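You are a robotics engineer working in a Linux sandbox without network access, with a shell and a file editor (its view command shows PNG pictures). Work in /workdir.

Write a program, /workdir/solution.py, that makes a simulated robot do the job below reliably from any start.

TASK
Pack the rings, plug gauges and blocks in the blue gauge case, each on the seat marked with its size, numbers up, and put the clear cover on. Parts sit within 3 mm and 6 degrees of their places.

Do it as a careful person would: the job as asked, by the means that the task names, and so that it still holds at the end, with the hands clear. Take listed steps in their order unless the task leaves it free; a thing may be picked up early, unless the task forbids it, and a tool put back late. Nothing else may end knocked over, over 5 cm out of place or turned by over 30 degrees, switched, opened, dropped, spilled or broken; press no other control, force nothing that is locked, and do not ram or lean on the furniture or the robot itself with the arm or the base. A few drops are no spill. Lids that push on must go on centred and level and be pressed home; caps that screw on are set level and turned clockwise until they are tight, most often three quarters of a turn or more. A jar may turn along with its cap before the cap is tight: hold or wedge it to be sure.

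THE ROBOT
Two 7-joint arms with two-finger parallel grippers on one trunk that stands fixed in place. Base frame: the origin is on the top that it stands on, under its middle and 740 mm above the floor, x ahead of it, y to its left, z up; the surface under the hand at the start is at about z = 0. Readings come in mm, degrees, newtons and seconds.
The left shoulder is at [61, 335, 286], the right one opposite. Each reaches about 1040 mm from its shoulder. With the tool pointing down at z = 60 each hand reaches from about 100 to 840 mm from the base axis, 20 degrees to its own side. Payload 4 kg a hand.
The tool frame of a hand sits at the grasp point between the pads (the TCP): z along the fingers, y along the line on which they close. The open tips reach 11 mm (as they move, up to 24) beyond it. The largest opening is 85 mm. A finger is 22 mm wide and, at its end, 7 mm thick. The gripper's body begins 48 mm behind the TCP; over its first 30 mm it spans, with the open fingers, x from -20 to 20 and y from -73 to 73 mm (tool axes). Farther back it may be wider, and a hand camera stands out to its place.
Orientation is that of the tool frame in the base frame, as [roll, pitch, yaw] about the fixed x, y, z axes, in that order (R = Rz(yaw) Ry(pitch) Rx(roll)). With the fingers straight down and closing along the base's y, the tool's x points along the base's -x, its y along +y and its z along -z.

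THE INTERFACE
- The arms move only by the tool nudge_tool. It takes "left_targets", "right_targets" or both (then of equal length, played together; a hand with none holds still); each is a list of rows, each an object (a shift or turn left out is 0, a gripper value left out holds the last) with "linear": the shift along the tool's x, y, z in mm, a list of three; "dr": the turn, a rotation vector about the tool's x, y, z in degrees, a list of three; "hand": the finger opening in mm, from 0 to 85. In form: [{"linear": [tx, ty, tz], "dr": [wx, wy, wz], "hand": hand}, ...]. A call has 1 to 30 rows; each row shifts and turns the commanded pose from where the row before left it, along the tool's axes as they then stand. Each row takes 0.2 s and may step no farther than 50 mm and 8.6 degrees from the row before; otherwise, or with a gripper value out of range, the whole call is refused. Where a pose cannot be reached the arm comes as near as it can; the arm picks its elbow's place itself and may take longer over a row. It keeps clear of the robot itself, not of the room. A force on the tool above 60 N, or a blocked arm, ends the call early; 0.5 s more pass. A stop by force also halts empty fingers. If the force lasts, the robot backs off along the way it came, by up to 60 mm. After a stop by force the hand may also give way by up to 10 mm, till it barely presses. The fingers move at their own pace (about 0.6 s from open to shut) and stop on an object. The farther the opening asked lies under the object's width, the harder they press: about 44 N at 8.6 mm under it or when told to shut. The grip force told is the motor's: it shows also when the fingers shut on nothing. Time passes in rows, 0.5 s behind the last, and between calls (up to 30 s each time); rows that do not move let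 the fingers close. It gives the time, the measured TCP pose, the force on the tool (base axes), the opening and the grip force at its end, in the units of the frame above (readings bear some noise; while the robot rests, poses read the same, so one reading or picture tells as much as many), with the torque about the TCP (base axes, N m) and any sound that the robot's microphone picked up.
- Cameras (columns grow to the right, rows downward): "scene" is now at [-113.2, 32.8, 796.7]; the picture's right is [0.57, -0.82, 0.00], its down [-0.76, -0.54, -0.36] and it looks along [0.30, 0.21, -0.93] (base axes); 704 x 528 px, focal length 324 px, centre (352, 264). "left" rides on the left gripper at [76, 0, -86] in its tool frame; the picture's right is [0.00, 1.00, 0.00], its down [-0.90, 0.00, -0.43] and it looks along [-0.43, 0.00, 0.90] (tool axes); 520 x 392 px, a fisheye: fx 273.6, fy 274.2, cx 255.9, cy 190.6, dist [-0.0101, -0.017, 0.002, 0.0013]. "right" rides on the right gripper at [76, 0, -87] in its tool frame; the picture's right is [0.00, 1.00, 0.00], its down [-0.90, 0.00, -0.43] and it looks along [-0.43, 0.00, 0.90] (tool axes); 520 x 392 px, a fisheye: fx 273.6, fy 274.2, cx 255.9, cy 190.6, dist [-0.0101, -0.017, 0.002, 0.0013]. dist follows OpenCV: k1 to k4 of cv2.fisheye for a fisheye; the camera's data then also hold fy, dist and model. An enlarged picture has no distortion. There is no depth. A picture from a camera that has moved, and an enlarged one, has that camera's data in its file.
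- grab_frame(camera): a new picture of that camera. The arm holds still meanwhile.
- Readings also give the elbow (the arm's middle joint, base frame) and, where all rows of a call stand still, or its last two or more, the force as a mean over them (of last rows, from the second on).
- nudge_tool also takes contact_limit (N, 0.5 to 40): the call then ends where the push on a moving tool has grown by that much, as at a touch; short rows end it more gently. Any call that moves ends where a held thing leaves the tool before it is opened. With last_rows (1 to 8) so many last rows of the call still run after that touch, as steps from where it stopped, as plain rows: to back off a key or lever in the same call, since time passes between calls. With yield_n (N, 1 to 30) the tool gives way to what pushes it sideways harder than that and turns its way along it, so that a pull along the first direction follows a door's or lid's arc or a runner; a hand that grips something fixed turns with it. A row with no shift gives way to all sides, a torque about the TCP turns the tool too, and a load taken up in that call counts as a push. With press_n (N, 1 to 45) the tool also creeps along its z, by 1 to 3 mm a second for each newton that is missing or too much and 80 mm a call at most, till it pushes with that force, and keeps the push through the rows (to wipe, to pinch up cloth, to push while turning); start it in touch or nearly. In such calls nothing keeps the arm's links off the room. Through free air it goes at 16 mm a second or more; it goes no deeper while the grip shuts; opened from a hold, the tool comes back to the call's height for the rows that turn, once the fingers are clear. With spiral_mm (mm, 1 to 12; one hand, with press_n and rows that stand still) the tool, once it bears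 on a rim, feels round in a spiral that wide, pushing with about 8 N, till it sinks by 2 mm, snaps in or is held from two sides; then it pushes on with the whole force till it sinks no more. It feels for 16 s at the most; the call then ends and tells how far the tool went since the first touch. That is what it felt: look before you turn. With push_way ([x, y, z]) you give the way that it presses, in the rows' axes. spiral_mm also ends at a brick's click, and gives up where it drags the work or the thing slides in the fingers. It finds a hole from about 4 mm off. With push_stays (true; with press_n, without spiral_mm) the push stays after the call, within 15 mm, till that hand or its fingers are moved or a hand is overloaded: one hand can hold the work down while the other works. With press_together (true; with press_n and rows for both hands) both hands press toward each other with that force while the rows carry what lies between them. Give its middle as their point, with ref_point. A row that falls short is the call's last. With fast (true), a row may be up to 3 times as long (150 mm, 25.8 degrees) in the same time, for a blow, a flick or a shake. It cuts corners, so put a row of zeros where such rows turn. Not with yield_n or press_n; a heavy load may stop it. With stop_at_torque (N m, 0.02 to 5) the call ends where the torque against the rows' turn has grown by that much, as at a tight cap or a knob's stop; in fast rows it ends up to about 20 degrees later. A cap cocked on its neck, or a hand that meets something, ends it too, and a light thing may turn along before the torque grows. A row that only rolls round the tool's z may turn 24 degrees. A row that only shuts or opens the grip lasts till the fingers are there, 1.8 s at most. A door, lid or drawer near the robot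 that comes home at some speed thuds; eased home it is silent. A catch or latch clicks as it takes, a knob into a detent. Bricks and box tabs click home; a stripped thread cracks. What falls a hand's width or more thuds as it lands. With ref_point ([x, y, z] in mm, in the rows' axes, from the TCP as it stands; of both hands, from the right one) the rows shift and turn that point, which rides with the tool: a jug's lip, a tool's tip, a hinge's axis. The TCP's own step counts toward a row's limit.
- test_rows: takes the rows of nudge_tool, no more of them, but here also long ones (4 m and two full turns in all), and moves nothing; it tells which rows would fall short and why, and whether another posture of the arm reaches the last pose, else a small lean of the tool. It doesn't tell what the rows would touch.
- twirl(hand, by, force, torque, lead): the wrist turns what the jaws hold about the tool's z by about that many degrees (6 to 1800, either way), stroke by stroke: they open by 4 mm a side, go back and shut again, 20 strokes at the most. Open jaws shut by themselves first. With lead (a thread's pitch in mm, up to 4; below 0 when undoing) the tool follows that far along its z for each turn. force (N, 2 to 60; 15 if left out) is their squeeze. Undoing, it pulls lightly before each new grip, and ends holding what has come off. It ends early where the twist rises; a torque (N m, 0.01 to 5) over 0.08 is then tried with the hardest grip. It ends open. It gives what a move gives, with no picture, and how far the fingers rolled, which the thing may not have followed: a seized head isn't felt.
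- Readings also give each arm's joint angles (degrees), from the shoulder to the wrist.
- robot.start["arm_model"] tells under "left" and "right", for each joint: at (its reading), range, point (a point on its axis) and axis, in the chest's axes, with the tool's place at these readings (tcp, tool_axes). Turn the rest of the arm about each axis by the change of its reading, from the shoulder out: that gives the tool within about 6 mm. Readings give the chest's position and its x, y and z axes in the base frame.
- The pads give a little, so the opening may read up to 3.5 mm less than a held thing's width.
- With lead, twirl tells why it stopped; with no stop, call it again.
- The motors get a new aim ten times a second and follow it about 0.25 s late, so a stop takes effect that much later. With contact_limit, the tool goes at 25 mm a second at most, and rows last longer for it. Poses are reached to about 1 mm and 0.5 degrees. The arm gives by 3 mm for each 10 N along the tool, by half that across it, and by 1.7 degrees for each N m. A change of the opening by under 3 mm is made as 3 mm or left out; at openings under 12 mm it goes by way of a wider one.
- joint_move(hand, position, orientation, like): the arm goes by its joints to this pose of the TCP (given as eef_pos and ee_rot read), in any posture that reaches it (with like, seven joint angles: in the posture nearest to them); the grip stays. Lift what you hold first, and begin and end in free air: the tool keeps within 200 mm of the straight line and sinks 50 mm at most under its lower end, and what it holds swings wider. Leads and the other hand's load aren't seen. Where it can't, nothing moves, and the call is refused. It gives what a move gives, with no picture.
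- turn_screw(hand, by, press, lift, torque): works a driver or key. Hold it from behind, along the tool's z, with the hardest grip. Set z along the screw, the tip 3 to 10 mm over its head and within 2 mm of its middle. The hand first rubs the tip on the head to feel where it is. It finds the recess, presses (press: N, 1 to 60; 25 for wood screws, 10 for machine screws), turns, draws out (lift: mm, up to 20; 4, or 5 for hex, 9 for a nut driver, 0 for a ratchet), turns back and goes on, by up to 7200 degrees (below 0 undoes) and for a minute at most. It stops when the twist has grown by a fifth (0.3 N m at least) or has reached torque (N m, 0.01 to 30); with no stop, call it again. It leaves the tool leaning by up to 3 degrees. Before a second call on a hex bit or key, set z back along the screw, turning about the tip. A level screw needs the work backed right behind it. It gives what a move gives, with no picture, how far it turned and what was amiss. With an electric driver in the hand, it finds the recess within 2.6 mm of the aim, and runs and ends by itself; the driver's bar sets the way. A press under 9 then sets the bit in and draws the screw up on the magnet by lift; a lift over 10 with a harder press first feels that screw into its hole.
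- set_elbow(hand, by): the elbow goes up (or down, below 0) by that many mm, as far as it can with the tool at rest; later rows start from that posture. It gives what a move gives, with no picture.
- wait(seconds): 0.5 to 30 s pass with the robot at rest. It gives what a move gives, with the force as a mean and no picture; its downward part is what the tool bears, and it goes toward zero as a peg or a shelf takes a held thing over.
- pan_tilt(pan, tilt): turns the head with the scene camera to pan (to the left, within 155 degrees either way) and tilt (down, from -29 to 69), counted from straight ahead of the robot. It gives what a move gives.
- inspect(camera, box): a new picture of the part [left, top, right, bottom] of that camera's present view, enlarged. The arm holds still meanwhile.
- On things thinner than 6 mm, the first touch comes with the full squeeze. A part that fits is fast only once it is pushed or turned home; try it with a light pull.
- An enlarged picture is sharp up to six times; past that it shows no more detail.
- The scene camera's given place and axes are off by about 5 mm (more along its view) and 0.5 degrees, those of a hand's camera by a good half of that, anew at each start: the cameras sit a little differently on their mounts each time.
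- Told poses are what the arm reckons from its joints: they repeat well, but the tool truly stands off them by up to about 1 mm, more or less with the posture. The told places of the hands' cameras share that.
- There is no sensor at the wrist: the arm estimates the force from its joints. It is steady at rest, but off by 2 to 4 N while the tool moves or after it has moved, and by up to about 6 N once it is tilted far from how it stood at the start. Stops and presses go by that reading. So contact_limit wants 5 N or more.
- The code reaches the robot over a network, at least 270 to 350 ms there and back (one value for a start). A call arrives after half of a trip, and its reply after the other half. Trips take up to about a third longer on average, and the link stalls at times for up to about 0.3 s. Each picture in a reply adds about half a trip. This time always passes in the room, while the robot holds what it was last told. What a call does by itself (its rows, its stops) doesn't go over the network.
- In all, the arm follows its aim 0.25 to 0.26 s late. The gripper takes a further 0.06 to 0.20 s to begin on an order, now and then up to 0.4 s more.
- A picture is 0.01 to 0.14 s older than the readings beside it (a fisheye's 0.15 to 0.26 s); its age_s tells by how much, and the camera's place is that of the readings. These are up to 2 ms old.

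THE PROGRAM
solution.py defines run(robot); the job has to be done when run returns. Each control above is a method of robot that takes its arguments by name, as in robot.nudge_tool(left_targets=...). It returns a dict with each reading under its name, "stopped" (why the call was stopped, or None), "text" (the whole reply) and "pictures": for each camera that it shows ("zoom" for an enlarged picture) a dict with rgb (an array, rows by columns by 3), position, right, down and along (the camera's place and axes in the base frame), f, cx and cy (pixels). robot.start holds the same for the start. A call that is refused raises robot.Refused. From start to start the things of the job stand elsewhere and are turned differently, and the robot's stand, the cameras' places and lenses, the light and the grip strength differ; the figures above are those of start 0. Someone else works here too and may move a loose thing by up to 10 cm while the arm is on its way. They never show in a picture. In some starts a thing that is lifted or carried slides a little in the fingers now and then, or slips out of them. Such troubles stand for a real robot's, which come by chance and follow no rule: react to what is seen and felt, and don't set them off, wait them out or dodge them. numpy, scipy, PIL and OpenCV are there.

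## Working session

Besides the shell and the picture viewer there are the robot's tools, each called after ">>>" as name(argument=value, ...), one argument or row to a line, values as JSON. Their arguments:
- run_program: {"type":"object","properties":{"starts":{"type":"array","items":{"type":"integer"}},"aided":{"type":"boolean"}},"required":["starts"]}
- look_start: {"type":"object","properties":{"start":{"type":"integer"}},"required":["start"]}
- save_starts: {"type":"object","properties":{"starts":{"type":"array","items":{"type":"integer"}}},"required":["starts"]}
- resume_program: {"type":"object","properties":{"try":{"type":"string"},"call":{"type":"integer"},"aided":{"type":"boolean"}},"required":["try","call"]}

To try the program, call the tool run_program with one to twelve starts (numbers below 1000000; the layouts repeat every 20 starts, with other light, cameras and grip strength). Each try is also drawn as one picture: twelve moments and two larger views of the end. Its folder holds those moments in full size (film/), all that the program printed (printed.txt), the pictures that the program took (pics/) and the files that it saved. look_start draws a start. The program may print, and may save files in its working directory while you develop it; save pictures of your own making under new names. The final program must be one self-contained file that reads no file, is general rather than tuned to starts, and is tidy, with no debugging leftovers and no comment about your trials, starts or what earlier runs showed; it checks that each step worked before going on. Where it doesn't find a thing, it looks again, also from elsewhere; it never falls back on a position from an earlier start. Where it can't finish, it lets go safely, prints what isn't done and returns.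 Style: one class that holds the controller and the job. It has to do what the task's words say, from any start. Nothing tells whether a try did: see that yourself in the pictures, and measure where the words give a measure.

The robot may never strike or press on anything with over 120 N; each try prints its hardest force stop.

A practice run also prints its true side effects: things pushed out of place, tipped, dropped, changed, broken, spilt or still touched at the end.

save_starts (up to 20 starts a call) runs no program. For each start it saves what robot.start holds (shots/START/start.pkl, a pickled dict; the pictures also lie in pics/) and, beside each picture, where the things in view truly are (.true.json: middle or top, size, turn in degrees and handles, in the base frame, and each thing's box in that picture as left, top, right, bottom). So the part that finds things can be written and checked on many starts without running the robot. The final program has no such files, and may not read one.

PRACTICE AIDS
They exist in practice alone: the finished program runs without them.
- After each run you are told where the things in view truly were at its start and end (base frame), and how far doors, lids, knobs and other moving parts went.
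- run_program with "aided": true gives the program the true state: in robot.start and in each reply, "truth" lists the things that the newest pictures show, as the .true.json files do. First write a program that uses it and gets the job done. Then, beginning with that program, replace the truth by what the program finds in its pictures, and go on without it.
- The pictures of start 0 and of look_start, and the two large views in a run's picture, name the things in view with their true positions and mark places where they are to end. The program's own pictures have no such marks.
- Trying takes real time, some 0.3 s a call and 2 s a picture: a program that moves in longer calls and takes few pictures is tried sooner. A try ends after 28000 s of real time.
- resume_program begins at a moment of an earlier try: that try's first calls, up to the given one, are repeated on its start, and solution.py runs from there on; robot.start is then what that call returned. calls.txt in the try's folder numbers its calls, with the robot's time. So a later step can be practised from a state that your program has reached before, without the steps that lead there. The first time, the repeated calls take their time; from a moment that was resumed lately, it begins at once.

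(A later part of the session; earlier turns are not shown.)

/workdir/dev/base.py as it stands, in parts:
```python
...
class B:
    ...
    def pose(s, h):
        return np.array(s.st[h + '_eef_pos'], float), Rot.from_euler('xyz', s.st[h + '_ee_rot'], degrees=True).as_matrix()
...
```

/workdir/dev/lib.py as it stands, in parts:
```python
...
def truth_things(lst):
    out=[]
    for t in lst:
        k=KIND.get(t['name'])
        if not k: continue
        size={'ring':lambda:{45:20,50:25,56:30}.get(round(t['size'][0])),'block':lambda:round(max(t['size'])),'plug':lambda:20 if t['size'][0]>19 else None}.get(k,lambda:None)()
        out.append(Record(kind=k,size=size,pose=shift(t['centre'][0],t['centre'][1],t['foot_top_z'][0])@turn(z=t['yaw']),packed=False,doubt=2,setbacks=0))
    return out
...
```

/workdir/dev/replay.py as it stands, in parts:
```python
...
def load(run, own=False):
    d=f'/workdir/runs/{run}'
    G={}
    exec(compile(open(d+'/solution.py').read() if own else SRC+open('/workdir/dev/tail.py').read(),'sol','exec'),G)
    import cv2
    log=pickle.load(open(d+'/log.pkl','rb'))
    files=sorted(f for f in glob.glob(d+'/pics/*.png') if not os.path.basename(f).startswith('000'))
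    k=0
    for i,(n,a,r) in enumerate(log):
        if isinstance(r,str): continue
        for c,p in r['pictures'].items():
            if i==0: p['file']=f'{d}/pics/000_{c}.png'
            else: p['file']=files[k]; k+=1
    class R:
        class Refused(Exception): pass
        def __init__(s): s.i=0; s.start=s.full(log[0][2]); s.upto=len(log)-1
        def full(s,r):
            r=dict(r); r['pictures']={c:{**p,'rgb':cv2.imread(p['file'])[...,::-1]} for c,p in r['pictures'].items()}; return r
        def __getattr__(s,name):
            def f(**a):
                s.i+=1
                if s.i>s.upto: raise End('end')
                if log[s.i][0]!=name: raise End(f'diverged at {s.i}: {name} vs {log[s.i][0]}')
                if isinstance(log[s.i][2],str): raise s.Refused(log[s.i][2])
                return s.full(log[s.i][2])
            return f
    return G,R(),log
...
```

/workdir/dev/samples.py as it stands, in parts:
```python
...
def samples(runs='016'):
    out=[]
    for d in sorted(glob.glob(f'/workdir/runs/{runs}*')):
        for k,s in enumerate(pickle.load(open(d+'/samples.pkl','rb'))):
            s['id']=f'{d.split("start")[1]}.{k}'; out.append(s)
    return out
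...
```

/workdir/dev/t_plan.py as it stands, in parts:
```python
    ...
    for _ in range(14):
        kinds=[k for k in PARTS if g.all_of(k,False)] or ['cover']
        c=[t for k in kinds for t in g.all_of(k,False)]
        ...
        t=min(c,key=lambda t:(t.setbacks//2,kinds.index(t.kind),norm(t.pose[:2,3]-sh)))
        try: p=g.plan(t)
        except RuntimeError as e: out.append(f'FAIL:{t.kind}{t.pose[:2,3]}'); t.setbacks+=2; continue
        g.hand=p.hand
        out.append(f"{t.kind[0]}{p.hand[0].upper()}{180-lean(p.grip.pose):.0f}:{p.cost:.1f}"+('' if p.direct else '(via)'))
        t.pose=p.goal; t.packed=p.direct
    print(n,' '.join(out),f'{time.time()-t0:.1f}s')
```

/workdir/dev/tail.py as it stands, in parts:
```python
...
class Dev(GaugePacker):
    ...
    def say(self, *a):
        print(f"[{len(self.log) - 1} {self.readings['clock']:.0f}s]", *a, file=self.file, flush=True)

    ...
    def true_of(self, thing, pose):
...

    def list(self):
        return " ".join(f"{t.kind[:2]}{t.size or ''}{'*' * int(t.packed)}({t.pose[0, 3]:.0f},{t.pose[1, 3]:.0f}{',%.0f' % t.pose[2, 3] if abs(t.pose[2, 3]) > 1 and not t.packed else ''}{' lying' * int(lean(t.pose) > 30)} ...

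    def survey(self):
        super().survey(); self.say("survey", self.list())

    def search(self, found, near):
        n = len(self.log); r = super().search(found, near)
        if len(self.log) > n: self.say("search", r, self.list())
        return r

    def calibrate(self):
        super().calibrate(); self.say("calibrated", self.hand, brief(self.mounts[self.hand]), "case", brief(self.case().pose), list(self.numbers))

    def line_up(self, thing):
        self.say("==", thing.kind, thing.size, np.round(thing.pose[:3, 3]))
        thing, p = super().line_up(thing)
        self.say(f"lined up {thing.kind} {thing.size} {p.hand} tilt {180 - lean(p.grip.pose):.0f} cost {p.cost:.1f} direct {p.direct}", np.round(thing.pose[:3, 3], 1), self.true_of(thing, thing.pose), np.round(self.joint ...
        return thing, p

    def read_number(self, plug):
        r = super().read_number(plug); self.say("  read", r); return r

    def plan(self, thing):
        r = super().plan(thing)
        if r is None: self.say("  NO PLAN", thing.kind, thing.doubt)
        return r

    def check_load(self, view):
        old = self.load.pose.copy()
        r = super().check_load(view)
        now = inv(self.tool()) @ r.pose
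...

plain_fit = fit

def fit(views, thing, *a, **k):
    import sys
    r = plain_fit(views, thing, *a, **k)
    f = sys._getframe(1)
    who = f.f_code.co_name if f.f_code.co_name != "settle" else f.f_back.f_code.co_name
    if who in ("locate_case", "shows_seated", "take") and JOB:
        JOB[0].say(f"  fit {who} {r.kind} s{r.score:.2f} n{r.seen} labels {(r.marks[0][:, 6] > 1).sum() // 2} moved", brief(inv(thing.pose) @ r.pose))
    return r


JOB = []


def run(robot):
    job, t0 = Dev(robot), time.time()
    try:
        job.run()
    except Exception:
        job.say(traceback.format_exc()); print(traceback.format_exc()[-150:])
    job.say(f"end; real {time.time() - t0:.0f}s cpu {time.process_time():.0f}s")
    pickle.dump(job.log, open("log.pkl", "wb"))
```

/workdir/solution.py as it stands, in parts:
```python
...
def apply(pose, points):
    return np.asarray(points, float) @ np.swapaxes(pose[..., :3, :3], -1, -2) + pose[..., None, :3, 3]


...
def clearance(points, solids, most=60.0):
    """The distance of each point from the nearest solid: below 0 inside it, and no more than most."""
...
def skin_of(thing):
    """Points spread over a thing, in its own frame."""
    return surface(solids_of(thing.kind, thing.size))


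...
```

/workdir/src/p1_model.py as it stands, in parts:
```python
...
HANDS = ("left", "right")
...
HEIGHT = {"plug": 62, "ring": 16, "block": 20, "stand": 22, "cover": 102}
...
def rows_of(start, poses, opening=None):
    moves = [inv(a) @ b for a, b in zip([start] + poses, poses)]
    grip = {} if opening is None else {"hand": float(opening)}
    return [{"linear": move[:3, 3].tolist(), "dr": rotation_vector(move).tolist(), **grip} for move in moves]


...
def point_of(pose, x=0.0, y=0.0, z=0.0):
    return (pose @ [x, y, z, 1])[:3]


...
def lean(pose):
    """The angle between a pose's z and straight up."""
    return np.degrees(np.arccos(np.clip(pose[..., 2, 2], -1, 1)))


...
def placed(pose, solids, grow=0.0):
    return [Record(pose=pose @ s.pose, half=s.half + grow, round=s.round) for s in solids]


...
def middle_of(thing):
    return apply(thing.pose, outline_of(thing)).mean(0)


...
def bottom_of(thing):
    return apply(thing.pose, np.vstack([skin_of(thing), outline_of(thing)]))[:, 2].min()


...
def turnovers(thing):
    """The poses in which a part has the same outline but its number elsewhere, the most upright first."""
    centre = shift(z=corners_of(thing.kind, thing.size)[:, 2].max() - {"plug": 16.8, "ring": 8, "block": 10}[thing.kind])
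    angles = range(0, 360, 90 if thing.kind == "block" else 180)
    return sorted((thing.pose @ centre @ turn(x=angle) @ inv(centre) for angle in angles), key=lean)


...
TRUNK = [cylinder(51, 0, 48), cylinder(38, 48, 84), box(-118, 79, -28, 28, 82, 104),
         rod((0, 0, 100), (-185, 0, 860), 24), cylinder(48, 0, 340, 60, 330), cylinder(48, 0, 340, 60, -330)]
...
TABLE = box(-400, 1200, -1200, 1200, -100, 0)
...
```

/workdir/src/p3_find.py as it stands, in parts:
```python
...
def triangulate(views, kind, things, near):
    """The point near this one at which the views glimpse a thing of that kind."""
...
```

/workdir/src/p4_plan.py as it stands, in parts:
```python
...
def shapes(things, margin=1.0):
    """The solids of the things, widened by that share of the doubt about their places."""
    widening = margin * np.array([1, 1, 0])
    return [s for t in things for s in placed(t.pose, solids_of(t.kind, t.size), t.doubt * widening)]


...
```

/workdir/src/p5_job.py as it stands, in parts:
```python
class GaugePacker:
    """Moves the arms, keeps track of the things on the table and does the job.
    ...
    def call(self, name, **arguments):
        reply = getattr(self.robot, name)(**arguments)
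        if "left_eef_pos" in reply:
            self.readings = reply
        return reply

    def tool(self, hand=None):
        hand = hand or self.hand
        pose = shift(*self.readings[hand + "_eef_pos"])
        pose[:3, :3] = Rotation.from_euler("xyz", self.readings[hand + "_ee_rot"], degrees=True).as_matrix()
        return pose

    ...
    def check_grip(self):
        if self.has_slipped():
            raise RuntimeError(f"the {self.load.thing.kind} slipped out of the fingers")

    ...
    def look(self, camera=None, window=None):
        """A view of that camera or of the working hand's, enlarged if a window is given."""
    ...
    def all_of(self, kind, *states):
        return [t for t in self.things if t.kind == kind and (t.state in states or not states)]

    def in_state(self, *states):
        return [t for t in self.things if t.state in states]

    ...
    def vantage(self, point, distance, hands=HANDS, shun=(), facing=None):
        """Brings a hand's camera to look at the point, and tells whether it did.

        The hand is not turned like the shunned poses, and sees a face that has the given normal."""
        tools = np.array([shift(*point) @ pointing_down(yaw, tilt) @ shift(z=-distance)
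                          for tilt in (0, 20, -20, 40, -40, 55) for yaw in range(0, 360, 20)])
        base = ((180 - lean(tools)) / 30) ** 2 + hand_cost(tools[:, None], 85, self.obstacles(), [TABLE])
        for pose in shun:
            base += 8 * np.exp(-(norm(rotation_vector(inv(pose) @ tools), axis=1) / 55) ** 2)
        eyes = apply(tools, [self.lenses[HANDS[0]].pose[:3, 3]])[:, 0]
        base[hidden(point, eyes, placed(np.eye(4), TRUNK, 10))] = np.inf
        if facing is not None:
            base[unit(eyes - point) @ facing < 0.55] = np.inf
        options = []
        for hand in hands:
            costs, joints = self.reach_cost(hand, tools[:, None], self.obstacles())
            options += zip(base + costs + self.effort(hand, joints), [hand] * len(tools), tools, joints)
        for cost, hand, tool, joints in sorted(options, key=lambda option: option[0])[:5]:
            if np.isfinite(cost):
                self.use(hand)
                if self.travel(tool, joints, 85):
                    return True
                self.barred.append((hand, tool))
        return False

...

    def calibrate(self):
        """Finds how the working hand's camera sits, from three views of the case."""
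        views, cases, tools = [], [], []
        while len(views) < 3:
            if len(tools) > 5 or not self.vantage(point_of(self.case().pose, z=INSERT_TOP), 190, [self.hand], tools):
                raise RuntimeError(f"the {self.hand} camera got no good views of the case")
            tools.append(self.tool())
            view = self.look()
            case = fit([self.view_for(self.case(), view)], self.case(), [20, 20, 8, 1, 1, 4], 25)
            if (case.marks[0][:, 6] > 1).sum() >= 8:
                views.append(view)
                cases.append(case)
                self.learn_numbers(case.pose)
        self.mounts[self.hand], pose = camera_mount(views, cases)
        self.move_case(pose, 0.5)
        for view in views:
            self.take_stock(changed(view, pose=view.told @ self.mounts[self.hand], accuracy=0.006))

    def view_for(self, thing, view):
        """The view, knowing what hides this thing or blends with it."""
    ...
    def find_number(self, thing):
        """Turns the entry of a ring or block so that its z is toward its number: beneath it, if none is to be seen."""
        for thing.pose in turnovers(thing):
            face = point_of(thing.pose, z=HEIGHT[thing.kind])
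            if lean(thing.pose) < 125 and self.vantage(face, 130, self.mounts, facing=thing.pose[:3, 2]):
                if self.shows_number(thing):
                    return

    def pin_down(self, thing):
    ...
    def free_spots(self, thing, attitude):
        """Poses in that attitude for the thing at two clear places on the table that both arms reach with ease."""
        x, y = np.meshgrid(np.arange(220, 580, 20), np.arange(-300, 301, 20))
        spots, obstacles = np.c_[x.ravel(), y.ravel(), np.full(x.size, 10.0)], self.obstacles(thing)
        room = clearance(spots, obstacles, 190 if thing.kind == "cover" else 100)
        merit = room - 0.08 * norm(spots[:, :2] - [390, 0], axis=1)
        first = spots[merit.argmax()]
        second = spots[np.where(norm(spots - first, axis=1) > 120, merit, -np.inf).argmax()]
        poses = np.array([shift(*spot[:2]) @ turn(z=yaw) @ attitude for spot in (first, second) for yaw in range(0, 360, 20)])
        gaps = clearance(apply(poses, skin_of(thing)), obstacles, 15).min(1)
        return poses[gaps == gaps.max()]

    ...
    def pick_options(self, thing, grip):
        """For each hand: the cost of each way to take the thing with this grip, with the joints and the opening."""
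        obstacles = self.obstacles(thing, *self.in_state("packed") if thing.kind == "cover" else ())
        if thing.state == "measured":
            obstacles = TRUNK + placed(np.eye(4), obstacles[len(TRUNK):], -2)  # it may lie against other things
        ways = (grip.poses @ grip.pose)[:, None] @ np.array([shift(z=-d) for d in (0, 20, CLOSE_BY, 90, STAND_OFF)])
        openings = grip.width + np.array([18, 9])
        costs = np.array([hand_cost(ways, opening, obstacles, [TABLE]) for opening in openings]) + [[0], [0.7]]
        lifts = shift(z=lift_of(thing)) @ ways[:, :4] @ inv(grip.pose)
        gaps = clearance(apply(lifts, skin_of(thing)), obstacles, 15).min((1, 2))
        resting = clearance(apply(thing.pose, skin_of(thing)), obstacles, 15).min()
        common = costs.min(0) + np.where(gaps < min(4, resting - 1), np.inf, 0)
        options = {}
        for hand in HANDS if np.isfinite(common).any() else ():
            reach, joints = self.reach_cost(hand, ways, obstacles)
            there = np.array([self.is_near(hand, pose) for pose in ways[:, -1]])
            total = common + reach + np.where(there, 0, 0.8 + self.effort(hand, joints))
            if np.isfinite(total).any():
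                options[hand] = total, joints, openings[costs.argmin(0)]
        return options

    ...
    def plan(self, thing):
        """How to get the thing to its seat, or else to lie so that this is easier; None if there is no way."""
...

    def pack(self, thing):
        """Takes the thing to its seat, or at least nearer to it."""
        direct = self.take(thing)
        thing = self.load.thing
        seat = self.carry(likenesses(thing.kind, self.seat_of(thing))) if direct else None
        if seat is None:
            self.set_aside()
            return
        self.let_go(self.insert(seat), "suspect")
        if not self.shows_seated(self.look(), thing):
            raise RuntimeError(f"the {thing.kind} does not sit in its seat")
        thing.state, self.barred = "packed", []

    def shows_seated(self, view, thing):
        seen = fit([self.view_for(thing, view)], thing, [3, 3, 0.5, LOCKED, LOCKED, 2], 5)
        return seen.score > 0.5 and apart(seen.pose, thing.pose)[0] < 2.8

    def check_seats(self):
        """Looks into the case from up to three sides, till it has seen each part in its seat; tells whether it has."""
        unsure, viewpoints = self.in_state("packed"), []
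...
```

```bash
cd /workdir && python3 - <<'E'
p='/workdir/src/p5_job.py'; s=open(p).read()
def rep(a,b):
    global s
    assert s.count(a)==1, a
    s=s.replace(a,b)
rep('''        obstacles = self.obstacles(thing, *self.in_state("packed") if thing.kind == "cover" else ())
        if thing.state == "measured":
            obstacles = TRUNK + placed(np.eye(4), obstacles[len(TRUNK):], -2)  # it may lie against other things
''','''        obstacles = self.obstacles(thing)
        if thing.state == "measured":  # it may lie against other things, and the cover over the packed parts
            others = [t for t in self.things if t is not thing and (thing.kind, t.state) != ("cover", "packed")]
            obstacles = TRUNK + placed(np.eye(4), shapes(others), -2)
''')
rep('''        for thing.pose in turnovers(thing):
            face = point_of(thing.pose, z=HEIGHT[thing.kind])
            if lean(thing.pose) < 125 and self.vantage(face, 130, self.mounts, facing=thing.pose[:3, 2]):
                if self.shows_number(thing):
                    return
''','''        for pose in turnovers(thing):
            thing.pose, face = pose, point_of(pose, z=HEIGHT[thing.kind])
            if lean(pose) < 125 and self.vantage(face, 130, self.mounts, facing=pose[:3, 2]) and self.shows_number(thing):
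                return
''')
open(p,'w').write(s)

p='/workdir/dev/tail.py'; s=open(p).read()
i=s.index('    def list(self)'); j=s.index('    def calibrate')
s=s[:i]+'''    def list(self):
        return " ".join(f"{t.kind[:2]}{t.size or ''}{dict(loose='', glimpsed='?', suspect='!', measured='=')[t.state]}({t.pose[0, 3]:.0f},{t.pose[1, 3]:.0f}{',%.0f' % t.pose[2, 3] if abs(t.pose[2, 3]) > 1 else ''}{' lean%.0f' % lean(t.pose) if lean(t.pose) > 1 else ''})" for t in self.things if t.state != "packed")

    def survey(self):
        super().survey(); self.say("survey", self.list())

    def search(self):
        n = len(self.log); super().search()
        if len(self.log) > n: self.say("search", self.list())

    def pin_down(self, thing):
        self.say("== PIN", thing.kind, thing.size, thing.state, np.round(middle_of(thing)))
        super().pin_down(thing)
        t = self.current
        self.say("  PINNED " + (f"{t.kind} {t.size} {t.state} s{t.score:.2f} n{t.seen} {np.round(t.pose[:3, 3])} {self.true_of(t, t.pose)}" if t is not thing else "dismissed; " + self.list()))

    def shows_number(self, thing):
        r = super().shows_number(thing)
        if not r or thing.state != "loose": self.say("  number", r, f"lean {lean(thing.pose):.0f}")
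        return r

    def set_aside(self):
        t = self.load.thing
        super().set_aside(); self.look()
        self.say("  ASIDE", t.state, np.round(t.pose[:3, 3]), self.true_of(t, t.pose))

    def routes(self, goal, joints, opening, raised):
        if raised: self.say("  raised", raised)
        return super().routes(goal, joints, opening, raised)

'''+s[j:]
rep('''self.say("==", thing.kind, thing.size, np.round''','''self.say("==", thing.kind, thing.size, thing.state, np.round''')
rep('''f"lined up {thing.kind} {thing.size} {p.hand} tilt {180 - lean(p.grip.pose):.0f} cost''','''f"lined up {thing.kind} {thing.size} {p.hand} tilt {180 - lean(p.pose @ p.grip.pose):.0f}>{180 - lean(p.goal @ p.grip.pose):.0f} w{p.grip.width} to {lean(p.goal):.0f} cost''')
i=s.index('    def pack(self'); j=s.index('plain_fit = fit')
s=s[:i]+'''    def pack(self, thing):
        super().pack(thing)
        t = self.things[-1]
        if t.state == "packed": self.say("  done", t.kind, t.size, self.true_of(t, t.pose))

    def step(self):
        try:
            return super().step()
        except RuntimeError as e:
            self.say("SETBACK", e); raise

    def recover(self):
        super().recover(); self.say("recovered", self.list())
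        self.count = getattr(self, "count", 0) + 1
        if self.count >= MOST_SETBACKS: raise ValueError("too many setbacks")


MOST_SETBACKS = 14
'''+s[j:]
rep('''("locate_case", "shows_seated", "take")''','''("locate_case", "shows_seated", "take", "follow")''')
rep('''JOB = []
''','''JOB = []
plain_ink = inkiness


def inkiness(view, thing):
    r = plain_ink(view, thing)
    JOB[0].say(f"  fit ink {thing.kind} {r:.2f}")
    return r


plain_lies = however_it_lies


def however_it_lies(views, *a):
    r = plain_lies(views, *a)
    JOB[0].say(f"  lies s{r.score:.2f} n{r.seen} lean {lean(r.pose):.0f} bottom {bottom_of(r):.1f}")
    return r
''')
rep("    job, t0 = Dev(robot), time.time()","    job, t0 = KLASS(robot), time.time()")
s+='\n\nKLASS = Dev\n'
open(p,'w').write(s)
open('/workdir/dev/exp_drop.py','w').write('''

# ======================= experiment: drop parts in transit, let the recovery run =======================
class Drop(Dev):
    def __init__(self, robot):
        super().__init__(robot)
        self.rng = np.random.default_rng(int(abs(robot.start["left_eef_pos"][0]) * 10) + SEED)
        self.armed, self.tried = False, set()

    def carry(self, goals):
        key = self.load.thing.kind, self.load.thing.size
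        self.armed = key not in self.tried and self.rng.random() < ODDS[key[0]]
        self.tried.add(key)
        return super().carry(goals)

    def play(self, poses, opening=None, **options):
        if not (self.armed and self.load and len(poses) > 3):
            return super().play(poses, opening, **options)
        self.armed = False
        rows = rows_of(self.aims[self.hand], poses, None)[:30]
        k = int(self.rng.choice([self.rng.integers(0, len(rows) - 1), max(0, len(rows) - self.rng.integers(3, 6))]))
        for row in rows[k:]:
            row["hand"] = float(self.load.width + 8)
        self.call("nudge_tool", **{self.hand + "_targets": rows[:k + 3]})
        self.aims[self.hand] = self.tool()
        self.say("DROP", self.load.thing.kind, self.load.thing.size, np.round(self.tool()[:3, 3]))
        self.load.width = 200
        self.check_grip()


KLASS, MOST_SETBACKS, SEED = Drop, 22, 0
ODDS = dict(block=0.7, plug=0.4, ring=0.5, cover=0.5)
''')
p='/workdir/dev/lib.py'; s=open(p).read()
rep("packed=False,doubt=2","state='loose',doubt=2")
open(p,'w').write(s)
p='/workdir/dev/t_plan.py'; s=open(p).read()
s=s.replace("g.all_of(k,False)","g.all_of(k,'loose')").replace("t.packed=p.direct","t.state='packed' if p.direct else 'loose'")
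s=s.replace("        try: p=g.plan(t)\n        except RuntimeError as e: out","        p=g.plan(t)\n        if p is None: out")
open(p,'w').write(s)
E
cat dev/samples.py; cat > dev/t_rescue.py <<'E'
import sys; from samples import *; from lib import *
class Fake:
    Refused=ValueError
    def __init__(s,n): s.start=pickle.load(open(f'/workdir/shots/{n}/start.pkl','rb'))
    def test_rows(s,**k): return {'text':'every row is in reach'}
rng=np.random.default_rng(0)
for s in samples(sys.argv[1]):
    if not s['views'] or s['kind'] not in sys.argv[2].split(','): continue
    kind=s['kind']
    things=[t for t in s['things'] if not hasattr(t,'junk')]
    for t in things: t.state='packed' if t.packed else 'loose'; t.doubt=min(t.doubt,2)
    g=GaugePacker(Fake(0)); g.things=things; g.mounts={h:np.eye(4) for h in HANDS}
    f=f"/tmp/odd_{s['id']}.pkl"
    try: t=pickle.load(open(f,'rb'))
    except OSError:
        for v in s['views']: v.rgb=v.rgb.astype(np.float32)
        true=np.array(s['true']['centre']); near=np.r_[true[:2]+rng.normal(0,8,2),25 if kind!='cover' else 100]
        m=triangulate(s['views'][::2],kind,things,near)
        views=[g.view_for(Record(kind=kind),v) for v in s['views'][::2]]
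        t=however_it_lies(views,kind,{'plug':(None,20),'ring':(20,25,30),'block':(40,55),'cover':(None,)}[kind],m,[TABLE]+shapes(things,0))
        if abs(bottom_of(t))<3: t.pose[2,3]-=bottom_of(t)
        if kind in('ring','block'): t.pose=min(turnovers(t),key=lambda p:abs(lean(p)-s['true']['tilt']))
        t.doubt=1.5; pickle.dump(t,open(f,'wb'))
    g.things.append(t); out=[]; t0=time.time(); head=f"{s['id']} {kind}{s['size']} s{t.score:.2f} lean {lean(t.pose):.0f}/{s['true']['tilt']} z{bottom_of(t):.0f}"
    for _ in range(4):
        p=g.plan(t)
        if p is None: out.append('NONE'); break
        out.append(f"{p.hand[0]} {180-lean(p.pose@p.grip.pose):.0f}>{180-lean(p.goal@p.grip.pose):.0f} w{p.grip.width}+{p.opening-p.grip.width} g{p.grip.cost:.1f} c{p.cost:.1f} ->{'seat' if p.direct else round(lean(p.goal))}")
        t.pose=p.goal; t.state='loose' if lean(p.goal)<1 else 'measured'
        if p.direct or lean(p.goal)<1: break
    print(head,'|',' | '.join(out),f'{time.time()-t0:.0f}s',flush=True)
E
cd dev; (python3 t_rescue.py 016 plug > /tmp/r1.txt 2>&1 &) ; (python3 t_rescue.py 016 ring,cover > /tmp/r2.txt 2>&1 &); (python3 t_plan.py > /tmp/r4.txt 2>&1 &); python3 t_rescue.py 016 block > /tmp/r3.txt 2>&1; sleep 200; cat /tmp/r[1-4].txt; nproc
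```

```text
import glob,pickle,numpy as np
def samples(runs='016'):
    out=[]
    for d in sorted(glob.glob(f'/workdir/runs/{runs}*')):
        for k,s in enumerate(pickle.load(open(d+'/samples.pkl','rb'))):
            s['id']=f'{d.split("start")[1]}.{k}'; out.append(s)
    return out
if __name__=='__main__':
    import sys,cv2; from replay import sheet
    imgs=[]
    for s in samples():
        if s['kind'] in sys.argv[1].split(',') and s['views']:
            for v in s['views'][1::2][:int(sys.argv[2])]:
                im=cv2.resize(v.rgb,(200,200),interpolation=cv2.INTER_AREA); cv2.putText(im,f"{s['id']} t{s['true']['tilt']} z{s['true']['centre'][2]:.0f}",(2,14),0,0.5,(255,255,0),1); imgs.append(im)
    sheet(imgs,cols=int(sys.argv[3]),size=200)
10.1 plug14 s0.96 lean 0/0 z36 | l 0>0 w17+18 g0.0 c1.0 ->seat 1s
10.2 plug12 s0.77 lean 90/90 z0 | r 45>45 w17+18 g4.4 c6.4 ->0 5s
10.3 plug20 s0.82 lean 0/0 z20 | l 0>0 w20+18 g0.0 c1.0 ->seat 1s
10.4 plug17 s0.83 lean 90/90 z0 | l 45>45 w17+18 g4.4 c6.5 ->0 4s
11.2 plug17 s0.78 lean 90/90 z37 | l 0>0 w62+18 g0.0 c1.7 ->90 | l 0>0 w62+18 g0.0 c1.0 ->90 | l 0>0 w62+18 g0.0 c1.0 ->90 | l 0>0 w62+18 g0.0 c1.0 ->90 17s
11.3 plug12 s0.79 lean 90/90 z0 | r 30>60 w17+18 g6.0 c8.7 ->0 4s
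11.4 plug14 s0.84 lean 90/90 z37 | r 0>0 w62+18 g0.0 c1.8 ->90 | r 45>45 w17+18 g5.0 c7.5 ->0 10s
11.5 plug20 s0.86 lean 0/0 z35 | r 0>0 w20+18 g0.0 c1.3 ->seat 1s
15.2 plug12 s0.80 lean 90/90 z0 | r 30>60 w17+18 g6.0 c8.7 ->0 3s
15.3 plug14 s0.83 lean 0/0 z56 | l 0>0 w17+18 g0.0 c1.1 ->seat 0s
15.4 plug17 s0.96 lean 0/0 z36 | r 0>0 w17+18 g0.0 c1.2 ->seat 0s
15.5 plug20 s0.96 lean 0/0 z35 | r 0>0 w20+18 g0.0 c1.2 ->seat 0s
19.2 plug17 s0.78 lean 90/90 z0 | r 0>0 w62+18 g0.0 c2.9 ->90 | l 45>45 w17+18 g4.4 c5.9 ->0 3s
19.3 plug20 s0.90 lean 90/90 z0 | r 45>45 w20+18 g4.2 c5.8 ->0 2s
19.4 plug12 s0.95 lean 47/48 z-4 | l 17>30 w17+18 g1.6 c3.7 ->0 1s
19.5 plug14 s0.78 lean 90/90 z0 | l 30>60 w17+18 g6.4 c8.5 ->0 1s
3.2 plug17 s0.91 lean 0/0 z35 | r 0>0 w17+18 g0.0 c1.2 ->seat 0s
3.3 plug14 s0.83 lean 90/90 z0 | r 45>45 w17+18 g4.4 c8.4 ->0 1s
3.4 plug20 s0.77 lean 90/90 z0 | r 15>15 w20+18 g0.5 c2.0 ->90 | r 45>45 w20+18 g4.0 c7.2 ->0 4s
3.5 plug12 s0.42 lean 20/90 z34 | r 20>0 w17+18 g1.1 c2.4 ->0 1s
6.1 plug12 s0.75 lean 90/90 z0 | l 30>60 w17+9 g6.9 c15.4 ->0 1s
6.2 plug20 s0.96 lean 0/0 z35 | r 0>0 w20+18 g0.0 c1.2 ->seat 0s
6.3 plug14 s0.97 lean 0/0 z35 | r 0>0 w17+18 g0.0 c1.2 ->seat 0s
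6.4 plug17 s0.93 lean 0/0 z36 | r 0>0 w17+18 g0.0 c1.2 ->seat 0s
10.5 ring30 s0.78 lean 16/15 z35 | r 16>0 w56+18 g0.9 c5.1 ->0 2s
10.6 ring25 s0.86 lean 4/0 z74 | r 4>0 w50+18 g0.6 c2.9 ->0 4s
15.9 coverNone s0.80 lean 14/14 z0 | l 14>0 w18+18 g0.0 c1.2 ->0 1s
19.6 ring30 s0.77 lean 19/18 z32 | l 19>0 w56+18 g1.2 c2.8 ->0 3s
19.8 ring25 s0.77 lean 0/0 z36 | l 0>0 w50+18 g0.0 c2.1 ->seat 2s
19.9 coverNone s0.80 lean 10/10 z0 | r 10>0 w18+18 g0.0 c1.1 ->0 1s
3.6 ring20 s0.80 lean 180/180 z-0 | l 45>45 w45+18 g4.0 c5.8 ->90 | r 30>60 w45+18 g5.9 c8.4 ->0 11s
3.7 ring25 s0.87 lean 51/51 z0 | r 21>30 w50+18 g2.3 c5.1 ->0 2s
3.8 ring30 s0.67 lean 57/57 z0 | l 27>30 w56+18 g2.3 c4.1 ->0 2s
3.9 coverNone s0.85 lean 10/10 z0 | l 10>0 w18+18 g0.0 c1.0 ->0 0s
6.8 coverNone s0.81 lean 6/6 z34 | l 6>0 w18+18 g0.0 c1.1 ->0 1s
10.0 block40 s0.99 lean 90/90 z0 | r 0>0 w40+18 g1.1 c3.0 ->90 | r 30>60 w40+18 g6.8 c9.3 ->0 7s
11.0 block40 s0.93 lean 0/0 z15 | l 0>0 w40+18 g0.4 c1.5 ->seat 1s
15.0 block40 s0.94 lean 0/0 z35 | r 0>0 w20+18 g0.0 c1.5 ->seat 1s
15.1 block55 s0.93 lean 0/0 z35 | l 15>15 w20+9 g0.5 c3.1 ->seat 2s
19.0 block40 s0.98 lean 180/180 z0 | l 30>60 w40+18 g6.8 c10.4 ->90 | l 30>60 w40+18 g6.8 c9.4 ->0 5s
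19.1 block55 s0.98 lean 0/0 z35 | l 0>0 w55+18 g0.4 c1.5 ->seat 2s
3.0 block55 s0.94 lean 90/90 z0 | r 0>0 w20+18 g1.9 c3.8 ->90 | r 30>60 w55+18 g6.8 c9.2 ->0 7s
3.1 block40 s0.94 lean 90/90 z0 | l 0>0 w20+18 g0.3 c1.5 ->90 | r 45>45 w40+18 g4.4 c8.1 ->0 7s
6.0 block40 s0.97 lean 0/0 z36 | r 0>0 w20+18 g0.0 c1.5 ->seat 2s
0 bR15:3.4 bR0:1.8 pR15:2.6 pL15:3.5 pR0:2.7 pR0:1.2 rR15:2.0 rR0:1.1 rR0:1.5 cL0:3.3 20.0s
1 bR0:2.3 bR0:1.6 pR30:3.2 pR0:1.5 pR0:1.4 pR0:1.4 rR15:2.1 rR0:1.4 rR0:1.5 cL0:3.0 17.5s
2 bR0:1.6 bR15:2.5 pR15:2.1 pR0:1.3 pR0:1.6 pR0:1.1 rR0:1.5 rR0:1.3 rR0:1.3 cL0:3.0 14.4s
3 bR0:1.5 bR0:1.2 pR0:0.9 pR0:1.1 pR15:1.7 pR0:1.2 rR15:2.0 rR15:2.2 rR15:2.0 cL0:2.7 15.6s
4 bR0:1.6 bL0:3.2 pL0:1.7 pL45:7.7 pL30:3.0 pL0:1.2 rL15:2.3 rL0:2.1 rL15:1.8 cR0:3.0 14.0s
5 bR0:1.3 bR0:1.3 pR15:2.6 pR15:1.9 pR0:1.7 pR0:1.2 rR15:2.2 rR15:2.3 rR0:1.7 cL0:2.7 8.8s
6 bR0:1.8 bR0:1.6 pR0:1.2 pR0:1.1 pR0:1.1 pR0:1.1 rL0:2.9 rL15:1.9 rL0:1.9 cL0:1.7 6.6s
7 bL0:2.3 bL0:1.3 pL0:1.6 pL0:1.4 pL0:1.2 pL15:1.8 rL0:1.7 rL0:1.4 rL0:1.5 cR0:3.0 6.5s
8 bL15:2.3 bL15:2.8 pL30:2.9 pL30:3.0 pR0:2.6 pR0:1.1 rR0:1.0 rR15:2.1 rR15:2.2 cL15:3.9 8.2s
9 bR0:2.4 bR15:2.1 pR15:1.9 pR0:1.8 pR0:1.3 pR0:1.1 rR15:2.0 rR0:1.3 rR0:1.5 cL0:2.8 7.2s
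10 bR0:1.5 bR0:2.1 pR15:1.9 pR0:1.0 pR0:1.2 pR0:1.3 rR15:1.9 rR0:1.7 rR15:2.3 cR0:1.6 6.5s
11 bR0:1.5 bR0:2.3 pR0:1.1 pR0:1.2 pR0:1.0 pR0:1.3 rR15:1.8 rR15:2.1 rR15:2.4 cR0:1.3 6.1s
12 bR15:2.0 bR0:1.4 pR15:1.8 pR15:2.2 pR15:2.3 pR30:6.2 rR15:1.8 rR0:1.9 rR0:1.7 cL15:4.4 9.0s
13 bR0:2.1 bR0:1.6 pL15:3.7 pL0:1.5 pL0:1.1 pL15:2.4 rL0:1.5 rL0:1.7 rL0:1.2 cR0:2.7 8.2s
14 bL15:2.2 bL15:2.4 pL0:1.4 pL0:1.1 pL0:1.1 pL15:1.9 rL15:1.9 rL0:1.2 rL0:2.4 cR15:4.2 7.2s
15 bL0:1.3 bL0:1.6 pL15:1.7 pL0:1.3 pL0:1.4 pL15:2.0 rL15:2.0 rL15:2.5 rL15:2.2 cL0:1.4 6.7s
16 bR0:1.2 bR0:1.5 pR0:1.0 pR0:1.1 pR0:1.2 pR15:1.8 rR15:2.2 rR15:2.0 rR0:1.4 cL0:3.0 6.8s
17 bL0:2.8 bL0:1.8 pL0:1.3 pL0:1.7 pL0:1.1 pL0:1.6 rL15:1.9 rL0:0.9 rL0:1.5 cR0:2.7 6.9s
18 bR0:2.3 bL15:4.0 pL15:2.0 pL15:2.3 pL15:2.0 pL15:1.8 rR0:2.6 rR15:2.9 rR15:2.0 cL0:3.1 9.3s
19 bL0:1.8 bL0:1.2 pL15:1.9 pL15:1.8 pL0:1.1 pL15:1.8 rL15:2.0 rL15:2.1 rL15:1.9 cR0:2.7 7.4s
2
```

```bash
cd /workdir && python3 - <<'E'
p='/workdir/src/p5_job.py'; s=open(p).read()
def rep(a,b):
    global s
    assert s.count(a)==1, a
    s=s.replace(a,b)
rep('''        gaps = clearance(apply(poses, skin_of(thing)), obstacles, 15).min(1)
''','''        poses = poses[poses[:, 0, 2] < 0.1]  # a part on its side is hard to take again if its top points away
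        gaps = clearance(apply(poses, skin_of(thing)), obstacles, 15).min(1)
''')
rep("for yaw in range(0, 360, 20)])\n        poses","for yaw in range(0, 360, 15)])\n        poses")
open(p,'w').write(s)
E
cd dev; (python3 t_rescue.py 016 plug 2>&1 | grep -e "->90" > /tmp/r1.txt  &) ;  python3 t_rescue.py 016 block,ring 2>&1 | grep -e "->90"; sleep 20; cat /tmp/r1.txt; cd ..; cat src/p[1-5]_*.py dev/tail.py dev/exp_drop.py > solution.py; python3 -m py_compile solution.py
```

```text
10.0 block40 s0.99 lean 90/90 z0 | r 0>0 w40+18 g1.1 c3.2 ->90 | r 45>45 w40+18 g5.1 c7.8 ->0 4s
19.0 block40 s0.98 lean 180/180 z0 | l 30>60 w40+18 g6.8 c10.4 ->90 | r 30>60 w40+18 g6.8 c9.0 ->0 2s
3.0 block55 s0.94 lean 90/90 z0 | r 0>0 w20+18 g1.9 c3.8 ->90 | r 30>60 w55+18 g6.8 c9.2 ->0 3s
3.1 block40 s0.94 lean 90/90 z0 | l 0>0 w20+18 g0.3 c1.5 ->90 | r 45>45 w40+18 g4.4 c8.1 ->0 3s
3.6 ring20 s0.80 lean 180/180 z-0 | r 45>45 w45+18 g4.0 c5.8 ->90 | l 30>60 w45+18 g5.9 c9.4 ->0 4s
11.2 plug17 s0.78 lean 90/90 z37 | l 0>0 w62+18 g0.0 c1.8 ->90 | r 45>45 w17+18 g4.5 c6.5 ->0 4s
11.4 plug14 s0.84 lean 90/90 z37 | r 0>0 w62+18 g0.0 c1.8 ->90 | r 45>45 w17+18 g5.0 c7.5 ->0 6s
19.2 plug17 s0.78 lean 90/90 z0 | r 0>0 w62+18 g0.0 c2.9 ->90 | l 45>45 w17+18 g4.4 c7.3 ->0 3s
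3.4 plug20 s0.77 lean 90/90 z0 | r 15>15 w20+18 g0.5 c2.0 ->90 | r 45>45 w20+18 g4.0 c6.6 ->0 4s
```

>>> run_program(
  starts=[12,23,29,21,37,26],
  aided=true,
)

```text
start 12: the program ran to its end; ended at 1454 s after 872 calls; force stops 0; side effects: gc ring25 on the floor; picture: runs/017_start12/film.png
truly, at the start (base frame, mm): setting ring middle [303.0, -108.0, 8.0], turned 15.0 degrees; setting ring middle [-36.0, 189.0, 8.0], turned -31.0 degrees; setting ring middle [279.0, -10.0, 8.0], turned -105.0 degrees; plug gauge middle [0.0, 288.0, 31.0], turned 164.0 degrees; plug gauge middle [291.0, -169.0, 31.0], turned -77.0 degrees; plug gauge middle [-67.0, 105.0, 31.0], turned 108.0 degrees; plug gauge middle [267.0, 90.0, 31.0], turned 80.0 degrees; length block middle [227.0, -98.0, 10.0], turned 62.0 degrees; length block middle [393.0, -126.0, 10.0], turned 122.0 degrees; dust cover middle [291.0, 542.0, 51.0], turned 23.0 degrees; gauge case middle [235.0, 250.0, 24.0], turned 90.0 degrees; plug gauge stand middle [130.0, -15.0, 11.0], turned 90.0 degrees
truly, at the end (base frame, mm): setting ring middle [280.0, 176.0, 44.0], turned 0.0 degrees; setting ring middle [280.0, 319.0, 44.0], turned 5.0 degrees; plug gauge middle [167.0, 172.0, 51.0], turned 147.0 degrees; plug gauge middle [167.0, 224.0, 51.0], turned -47.0 degrees; plug gauge middle [152.0, 307.0, 44.0], turned 155.0 degrees; plug gauge middle [419.0, 0.0, 31.0], turned 160.0 degrees; length block middle [220.0, 195.0, 39.0], turned 90.0 degrees; length block middle [220.0, 295.0, 39.0], turned 90.0 degrees; dust cover middle [291.0, 542.0, 51.0], turned 23.0 degrees; deburring brush middle [300.0, -885.0, 31.0], turned 90.0 degrees
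Trying again: the block slipped out of the fingers.
Trying again: the block slipped out of the fingers.
Trying again: the block slipped out of the fingers.
Trying again: the block slipped out of the fingers.
Trying again: the plug slipped out of the fingers.
Trying again: the plug has moved.
Trying again: the right hand did not get there (out of reach).
Trying again: the right hand did not get there (out of reach).
Trying again: the ring slipped out of the fingers.
Trying again: the ring slipped out of the fingers.
Not done: plug 17, plug 20, ring 25, the cover

start 23: the program ran to its end; ended at 1564 s after 942 calls; force stops 0; side effects: none; picture: runs/017_start23/film.png
truly, at the start (base frame, mm): setting ring middle [282.0, -199.0, 8.0], turned -14.0 degrees; setting ring middle [125.0, 3.0, 8.0], turned -144.0 degrees; setting ring middle [522.0, 55.0, 8.0], turned -116.0 degrees; plug gauge middle [487.0, 165.0, 31.0], turned -162.0 degrees; plug gauge middle [186.0, 102.0, 31.0], turned 112.0 degrees; plug gauge middle [318.0, -28.0, 31.0], turned 73.0 degrees; plug gauge middle [178.0, 224.0, 31.0], turned -16.0 degrees; length block middle [475.0, -122.0, 10.0], turned -14.0 degrees; length block middle [307.0, 49.0, 10.0], turned 102.0 degrees; dust cover middle [308.0, 589.0, 51.0], turned 133.0 degrees; plug gauge stand middle [230.0, -15.0, 11.0], turned 90.0 degrees; gauge case middle [335.0, 250.0, 24.0], turned 90.0 degrees
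truly, at the end (base frame, mm): setting ring middle [380.0, 176.0, 44.0], turned 2.0 degrees; setting ring middle [380.0, 245.0, 44.0], turned -124.0 degrees; setting ring middle [380.0, 319.0, 44.0], turned -179.0 degrees; plug gauge middle [267.0, 172.0, 51.0], turned -147.0 degrees; plug gauge middle [267.0, 224.0, 51.0], turned 143.0 degrees; plug gauge middle [267.0, 276.0, 51.0], turned 116.0 degrees; plug gauge middle [267.0, 328.0, 51.0], turned 17.0 degrees; length block middle [320.0, 195.0, 39.0], turned 91.0 degrees; length block middle [320.0, 296.0, 39.0], turned 91.0 degrees; dust cover middle [507.0, 336.0, 75.0], turned 99.0 degrees; drill middle [197.0, -783.0, 56.0], turned 90.0 degrees; deburring brush middle [400.0, -885.0, 31.0], turned 90.0 degrees; collet board middle [305.0, -855.0, 12.0], turned 90.0 degrees; end mill middle [197.0, -855.0, 50.0], turned 90.0 degrees
Trying again: the block slipped out of the fingers.
Trying again: the plug slipped out of the fingers.
Trying again: the plug slipped out of the fingers.
Trying again: the plug slipped out of the fingers.
Trying again: the plug has moved.
Trying again: the ring slipped out of the fingers.
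Trying again: the ring shows no number on top.
Trying again: the ring has moved.
Trying again: the ring slipped out of the fingers.
Trying again: the ring slipped out of the fingers.
Trying again: the ring has moved.
Trying again: the ring slipped out of the fingers.
Trying again: the cover slipped out of the fingers.
Not done: the cover

start 29: the program ran to its end; ended at 1687 s after 1126 calls; force stops 0; side effects: none; picture: runs/017_start29/film.png
truly, at the start (base frame, mm): setting ring middle [119.0, -37.0, 8.0], turned 61.0 degrees; setting ring middle [493.0, -62.0, 8.0], turned 4.0 degrees; setting ring middle [539.0, 53.0, 8.0], turned 89.0 degrees; plug gauge middle [309.0, -173.0, 31.0], turned 171.0 degrees; plug gauge middle [257.0, -241.0, 31.0], turned -12.0 degrees; plug gauge middle [340.0, -129.0, 31.0], turned -144.0 degrees; plug gauge middle [440.0, -140.0, 31.0], turned -5.0 degrees; length block middle [392.0, -88.0, 10.0], turned 106.0 degrees; length block middle [118.0, 80.0, 10.0], turned -114.0 degrees; dust cover middle [434.0, 486.0, 51.0], turned 160.0 degrees; gauge case middle [335.0, 200.0, 24.0], turned 90.0 degrees; plug gauge stand middle [230.0, -65.0, 11.0], turned 90.0 degrees
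truly, at the end (base frame, mm): setting ring middle [380.0, 126.0, 44.0], turned 45.0 degrees; setting ring middle [380.0, -14.0, 24.0], turned 0.0 degrees; setting ring middle [539.0, 53.0, 8.0], turned 89.0 degrees; plug gauge middle [267.0, 122.0, 51.0], turned -159.0 degrees; plug gauge middle [267.0, 174.0, 51.0], turned 19.0 degrees; plug gauge middle [267.0, 226.0, 51.0], turned -115.0 degrees; plug gauge middle [267.0, 278.0, 51.0], turned 85.0 degrees; length block middle [320.0, 145.0, 39.0], turned 89.0 degrees; length block middle [320.0, 245.0, 39.0], turned -90.0 degrees; dust cover middle [434.0, 486.0, 51.0], turned 160.0 degrees; drill middle [197.0, -833.0, 56.0], turned 90.0 degrees
Trying again: the block slipped out of the fingers.
Trying again: the block slipped out of the fingers.
Trying again: the plug slipped out of the fingers.
Trying again: the ring slipped out of the fingers.
Trying again: the ring slipped out of the fingers.
Trying again: the ring has moved.
Trying again: the ring does not lie as it seemed to.
Trying again: the ring has moved.
Not done: ring 25, ring 30, the cover

start 21: the program ran to its end; ended at 1208 s after 602 calls; force stops 0; side effects: none; picture: runs/017_start21/film.png
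truly, at the start (base frame, mm): setting ring middle [423.0, -39.0, 8.0], turned -72.0 degrees; setting ring middle [259.0, -213.0, 8.0], turned -8.0 degrees; setting ring middle [70.0, 141.0, 8.0], turned 172.0 degrees; plug gauge middle [179.0, -290.0, 31.0], turned -168.0 degrees; plug gauge middle [363.0, -154.0, 31.0], turned -24.0 degrees; plug gauge middle [225.0, -47.0, 31.0], turned 89.0 degrees; plug gauge middle [279.0, -19.0, 31.0], turned 39.0 degrees; length block middle [288.0, -88.0, 10.0], turned -177.0 degrees; length block middle [434.0, -144.0, 10.0], turned 178.0 degrees; dust cover middle [311.0, 469.0, 51.0], turned -89.0 degrees; gauge case middle [235.0, 150.0, 24.0], turned 90.0 degrees; plug gauge stand middle [130.0, -115.0, 11.0], turned 90.0 degrees
truly, at the end (base frame, mm): setting ring middle [423.0, -39.0, 8.0], turned -72.0 degrees; setting ring middle [259.0, -213.0, 8.0], turned -8.0 degrees; setting ring middle [70.0, 141.0, 8.0], turned 172.0 degrees; plug gauge middle [179.0, -290.0, 31.0], turned -168.0 degrees; plug gauge middle [363.0, -154.0, 31.0], turned -24.0 degrees; plug gauge middle [561.0, 0.0, 31.0], turned -177.0 degrees; plug gauge middle [279.0, -19.0, 31.0], turned 39.0 degrees; length block middle [440.0, 200.0, 10.0], turned -45.0 degrees; length block middle [239.0, 176.0, 46.0], turned -96.0 degrees; dust cover middle [311.0, 469.0, 51.0], turned -89.0 degrees
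Trying again: the block slipped out of the fingers.
Trying again: the block slipped out of the fingers.
Not done: block 40, block 55, plug 12, plug 14, plug 17, plug 20, ring 20, ring 25, ring 30, the cover

start 37: the program ran to its end; ended at 1322 s after 719 calls; force stops 0; side effects: none; picture: runs/017_start37/film.png
truly, at the start (base frame, mm): setting ring middle [530.0, 206.0, 8.0], turned -126.0 degrees; setting ring middle [505.0, -121.0, 8.0], turned -176.0 degrees; setting ring middle [295.0, 148.0, 8.0], turned 167.0 degrees; plug gauge middle [609.0, 47.0, 31.0], turned 91.0 degrees; plug gauge middle [437.0, -221.0, 31.0], turned -174.0 degrees; plug gauge middle [171.0, 5.0, 31.0], turned 144.0 degrees; plug gauge middle [306.0, -35.0, 31.0], turned -130.0 degrees; length block middle [233.0, -33.0, 10.0], turned -127.0 degrees; length block middle [124.0, -191.0, 10.0], turned -157.0 degrees; dust cover middle [434.0, -516.0, 51.0], turned -152.0 degrees; plug gauge stand middle [420.0, 65.0, 11.0], turned -90.0 degrees; gauge case middle [315.0, -200.0, 24.0], turned -90.0 degrees
truly, at the end (base frame, mm): setting ring middle [530.0, 206.0, 8.0], turned -126.0 degrees; setting ring middle [505.0, -121.0, 8.0], turned -176.0 degrees; setting ring middle [295.0, 148.0, 8.0], turned 167.0 degrees; plug gauge middle [609.0, 47.0, 31.0], turned 91.0 degrees; plug gauge middle [437.0, -221.0, 31.0], turned -174.0 degrees; plug gauge middle [171.0, 5.0, 31.0], turned 144.0 degrees; plug gauge middle [306.0, -35.0, 31.0], turned -130.0 degrees; length block middle [557.0, -231.0, 10.0], turned 30.0 degrees; length block middle [381.0, 280.0, 10.0], turned 0.0 degrees; dust cover middle [434.0, -516.0, 51.0], turned -152.0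 degrees; drill middle [453.0, 833.0, 56.0], turned -90.0 degrees; end mill middle [453.0, 905.0, 50.0], turned -90.0 degrees
Trying again: the block slipped out of the fingers.
Trying again: the block slipped out of the fingers.
Trying again: the block slipped out of the fingers.
Trying again: no arm can take the block where it is.
Trying again: the block slipped out of the fingers.
Trying again: the block is no longer where it was.
Not done: block 40, block 55, plug 12, plug 14, plug 17, plug 20, ring 20, ring 25, ring 30, the cover

start 26: the program ran to its end; ended at 1403 s after 889 calls; force stops 0; side effects: none; picture: runs/017_start26/film.png
truly, at the start (base frame, mm): setting ring middle [13.0, -118.0, 8.0], turned -137.0 degrees; setting ring middle [271.0, -141.0, 8.0], turned 64.0 degrees; setting ring middle [351.0, -21.0, 8.0], turned 76.0 degrees; plug gauge middle [249.0, -42.0, 31.0], turned -135.0 degrees; plug gauge middle [557.0, -37.0, 31.0], turned 62.0 degrees; plug gauge middle [501.0, 107.0, 31.0], turned -103.0 degrees; plug gauge middle [278.0, 44.0, 31.0], turned 35.0 degrees; length block middle [349.0, -130.0, 10.0], turned -53.0 degrees; length block middle [107.0, 210.0, 10.0], turned 63.0 degrees; dust cover middle [324.0, 509.0, 51.0], turned -129.0 degrees; gauge case middle [285.0, 200.0, 24.0], turned 90.0 degrees; plug gauge stand middle [180.0, -65.0, 11.0], turned 90.0 degrees
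truly, at the end (base frame, mm): setting ring middle [334.0, 127.0, 44.0], turned -76.0 degrees; setting ring middle [334.0, 196.0, 44.0], turned 100.0 degrees; setting ring middle [333.0, 270.0, 44.0], turned 89.0 degrees; plug gauge middle [221.0, 122.0, 51.0], turned 72.0 degrees; plug gauge middle [221.0, 174.0, 51.0], turned 49.0 degrees; plug gauge middle [220.0, 226.0, 51.0], turned 140.0 degrees; plug gauge middle [220.0, 278.0, 51.0], turned 6.0 degrees; length block middle [275.0, 145.0, 39.0], turned -90.0 degrees; length block middle [273.0, 246.0, 39.0], turned -89.0 degrees; dust cover middle [289.0, 200.0, 67.0], turned 91.0 degrees; drill middle [147.0, -833.0, 56.0], turned 90.0 degrees
Trying again: the block slipped out of the fingers.
Trying again: the plug slipped out of the fingers.
Trying again: the plug slipped out of the fingers.
Trying again: the plug slipped out of the fingers.
Trying again: no arm can take the plug where it is.
Trying again: the plug slipped out of the fingers.
Trying again: no arm can take the plug where it is.
Trying again: the ring slipped out of the fingers.
Trying again: the ring has moved.
Trying again: the ring slipped out of the fingers.
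Trying again: no arm can take the plug where it is.
Trying again: no arm can take the plug where it is.
Trying again: no arm can take the plug where it is.
Trying again: no arm can take the plug where it is.
Trying again: the fingers did not close on the plug.
Trying again: the cover slipped out of the fingers.
All gauges are packed and the cover is on.
```

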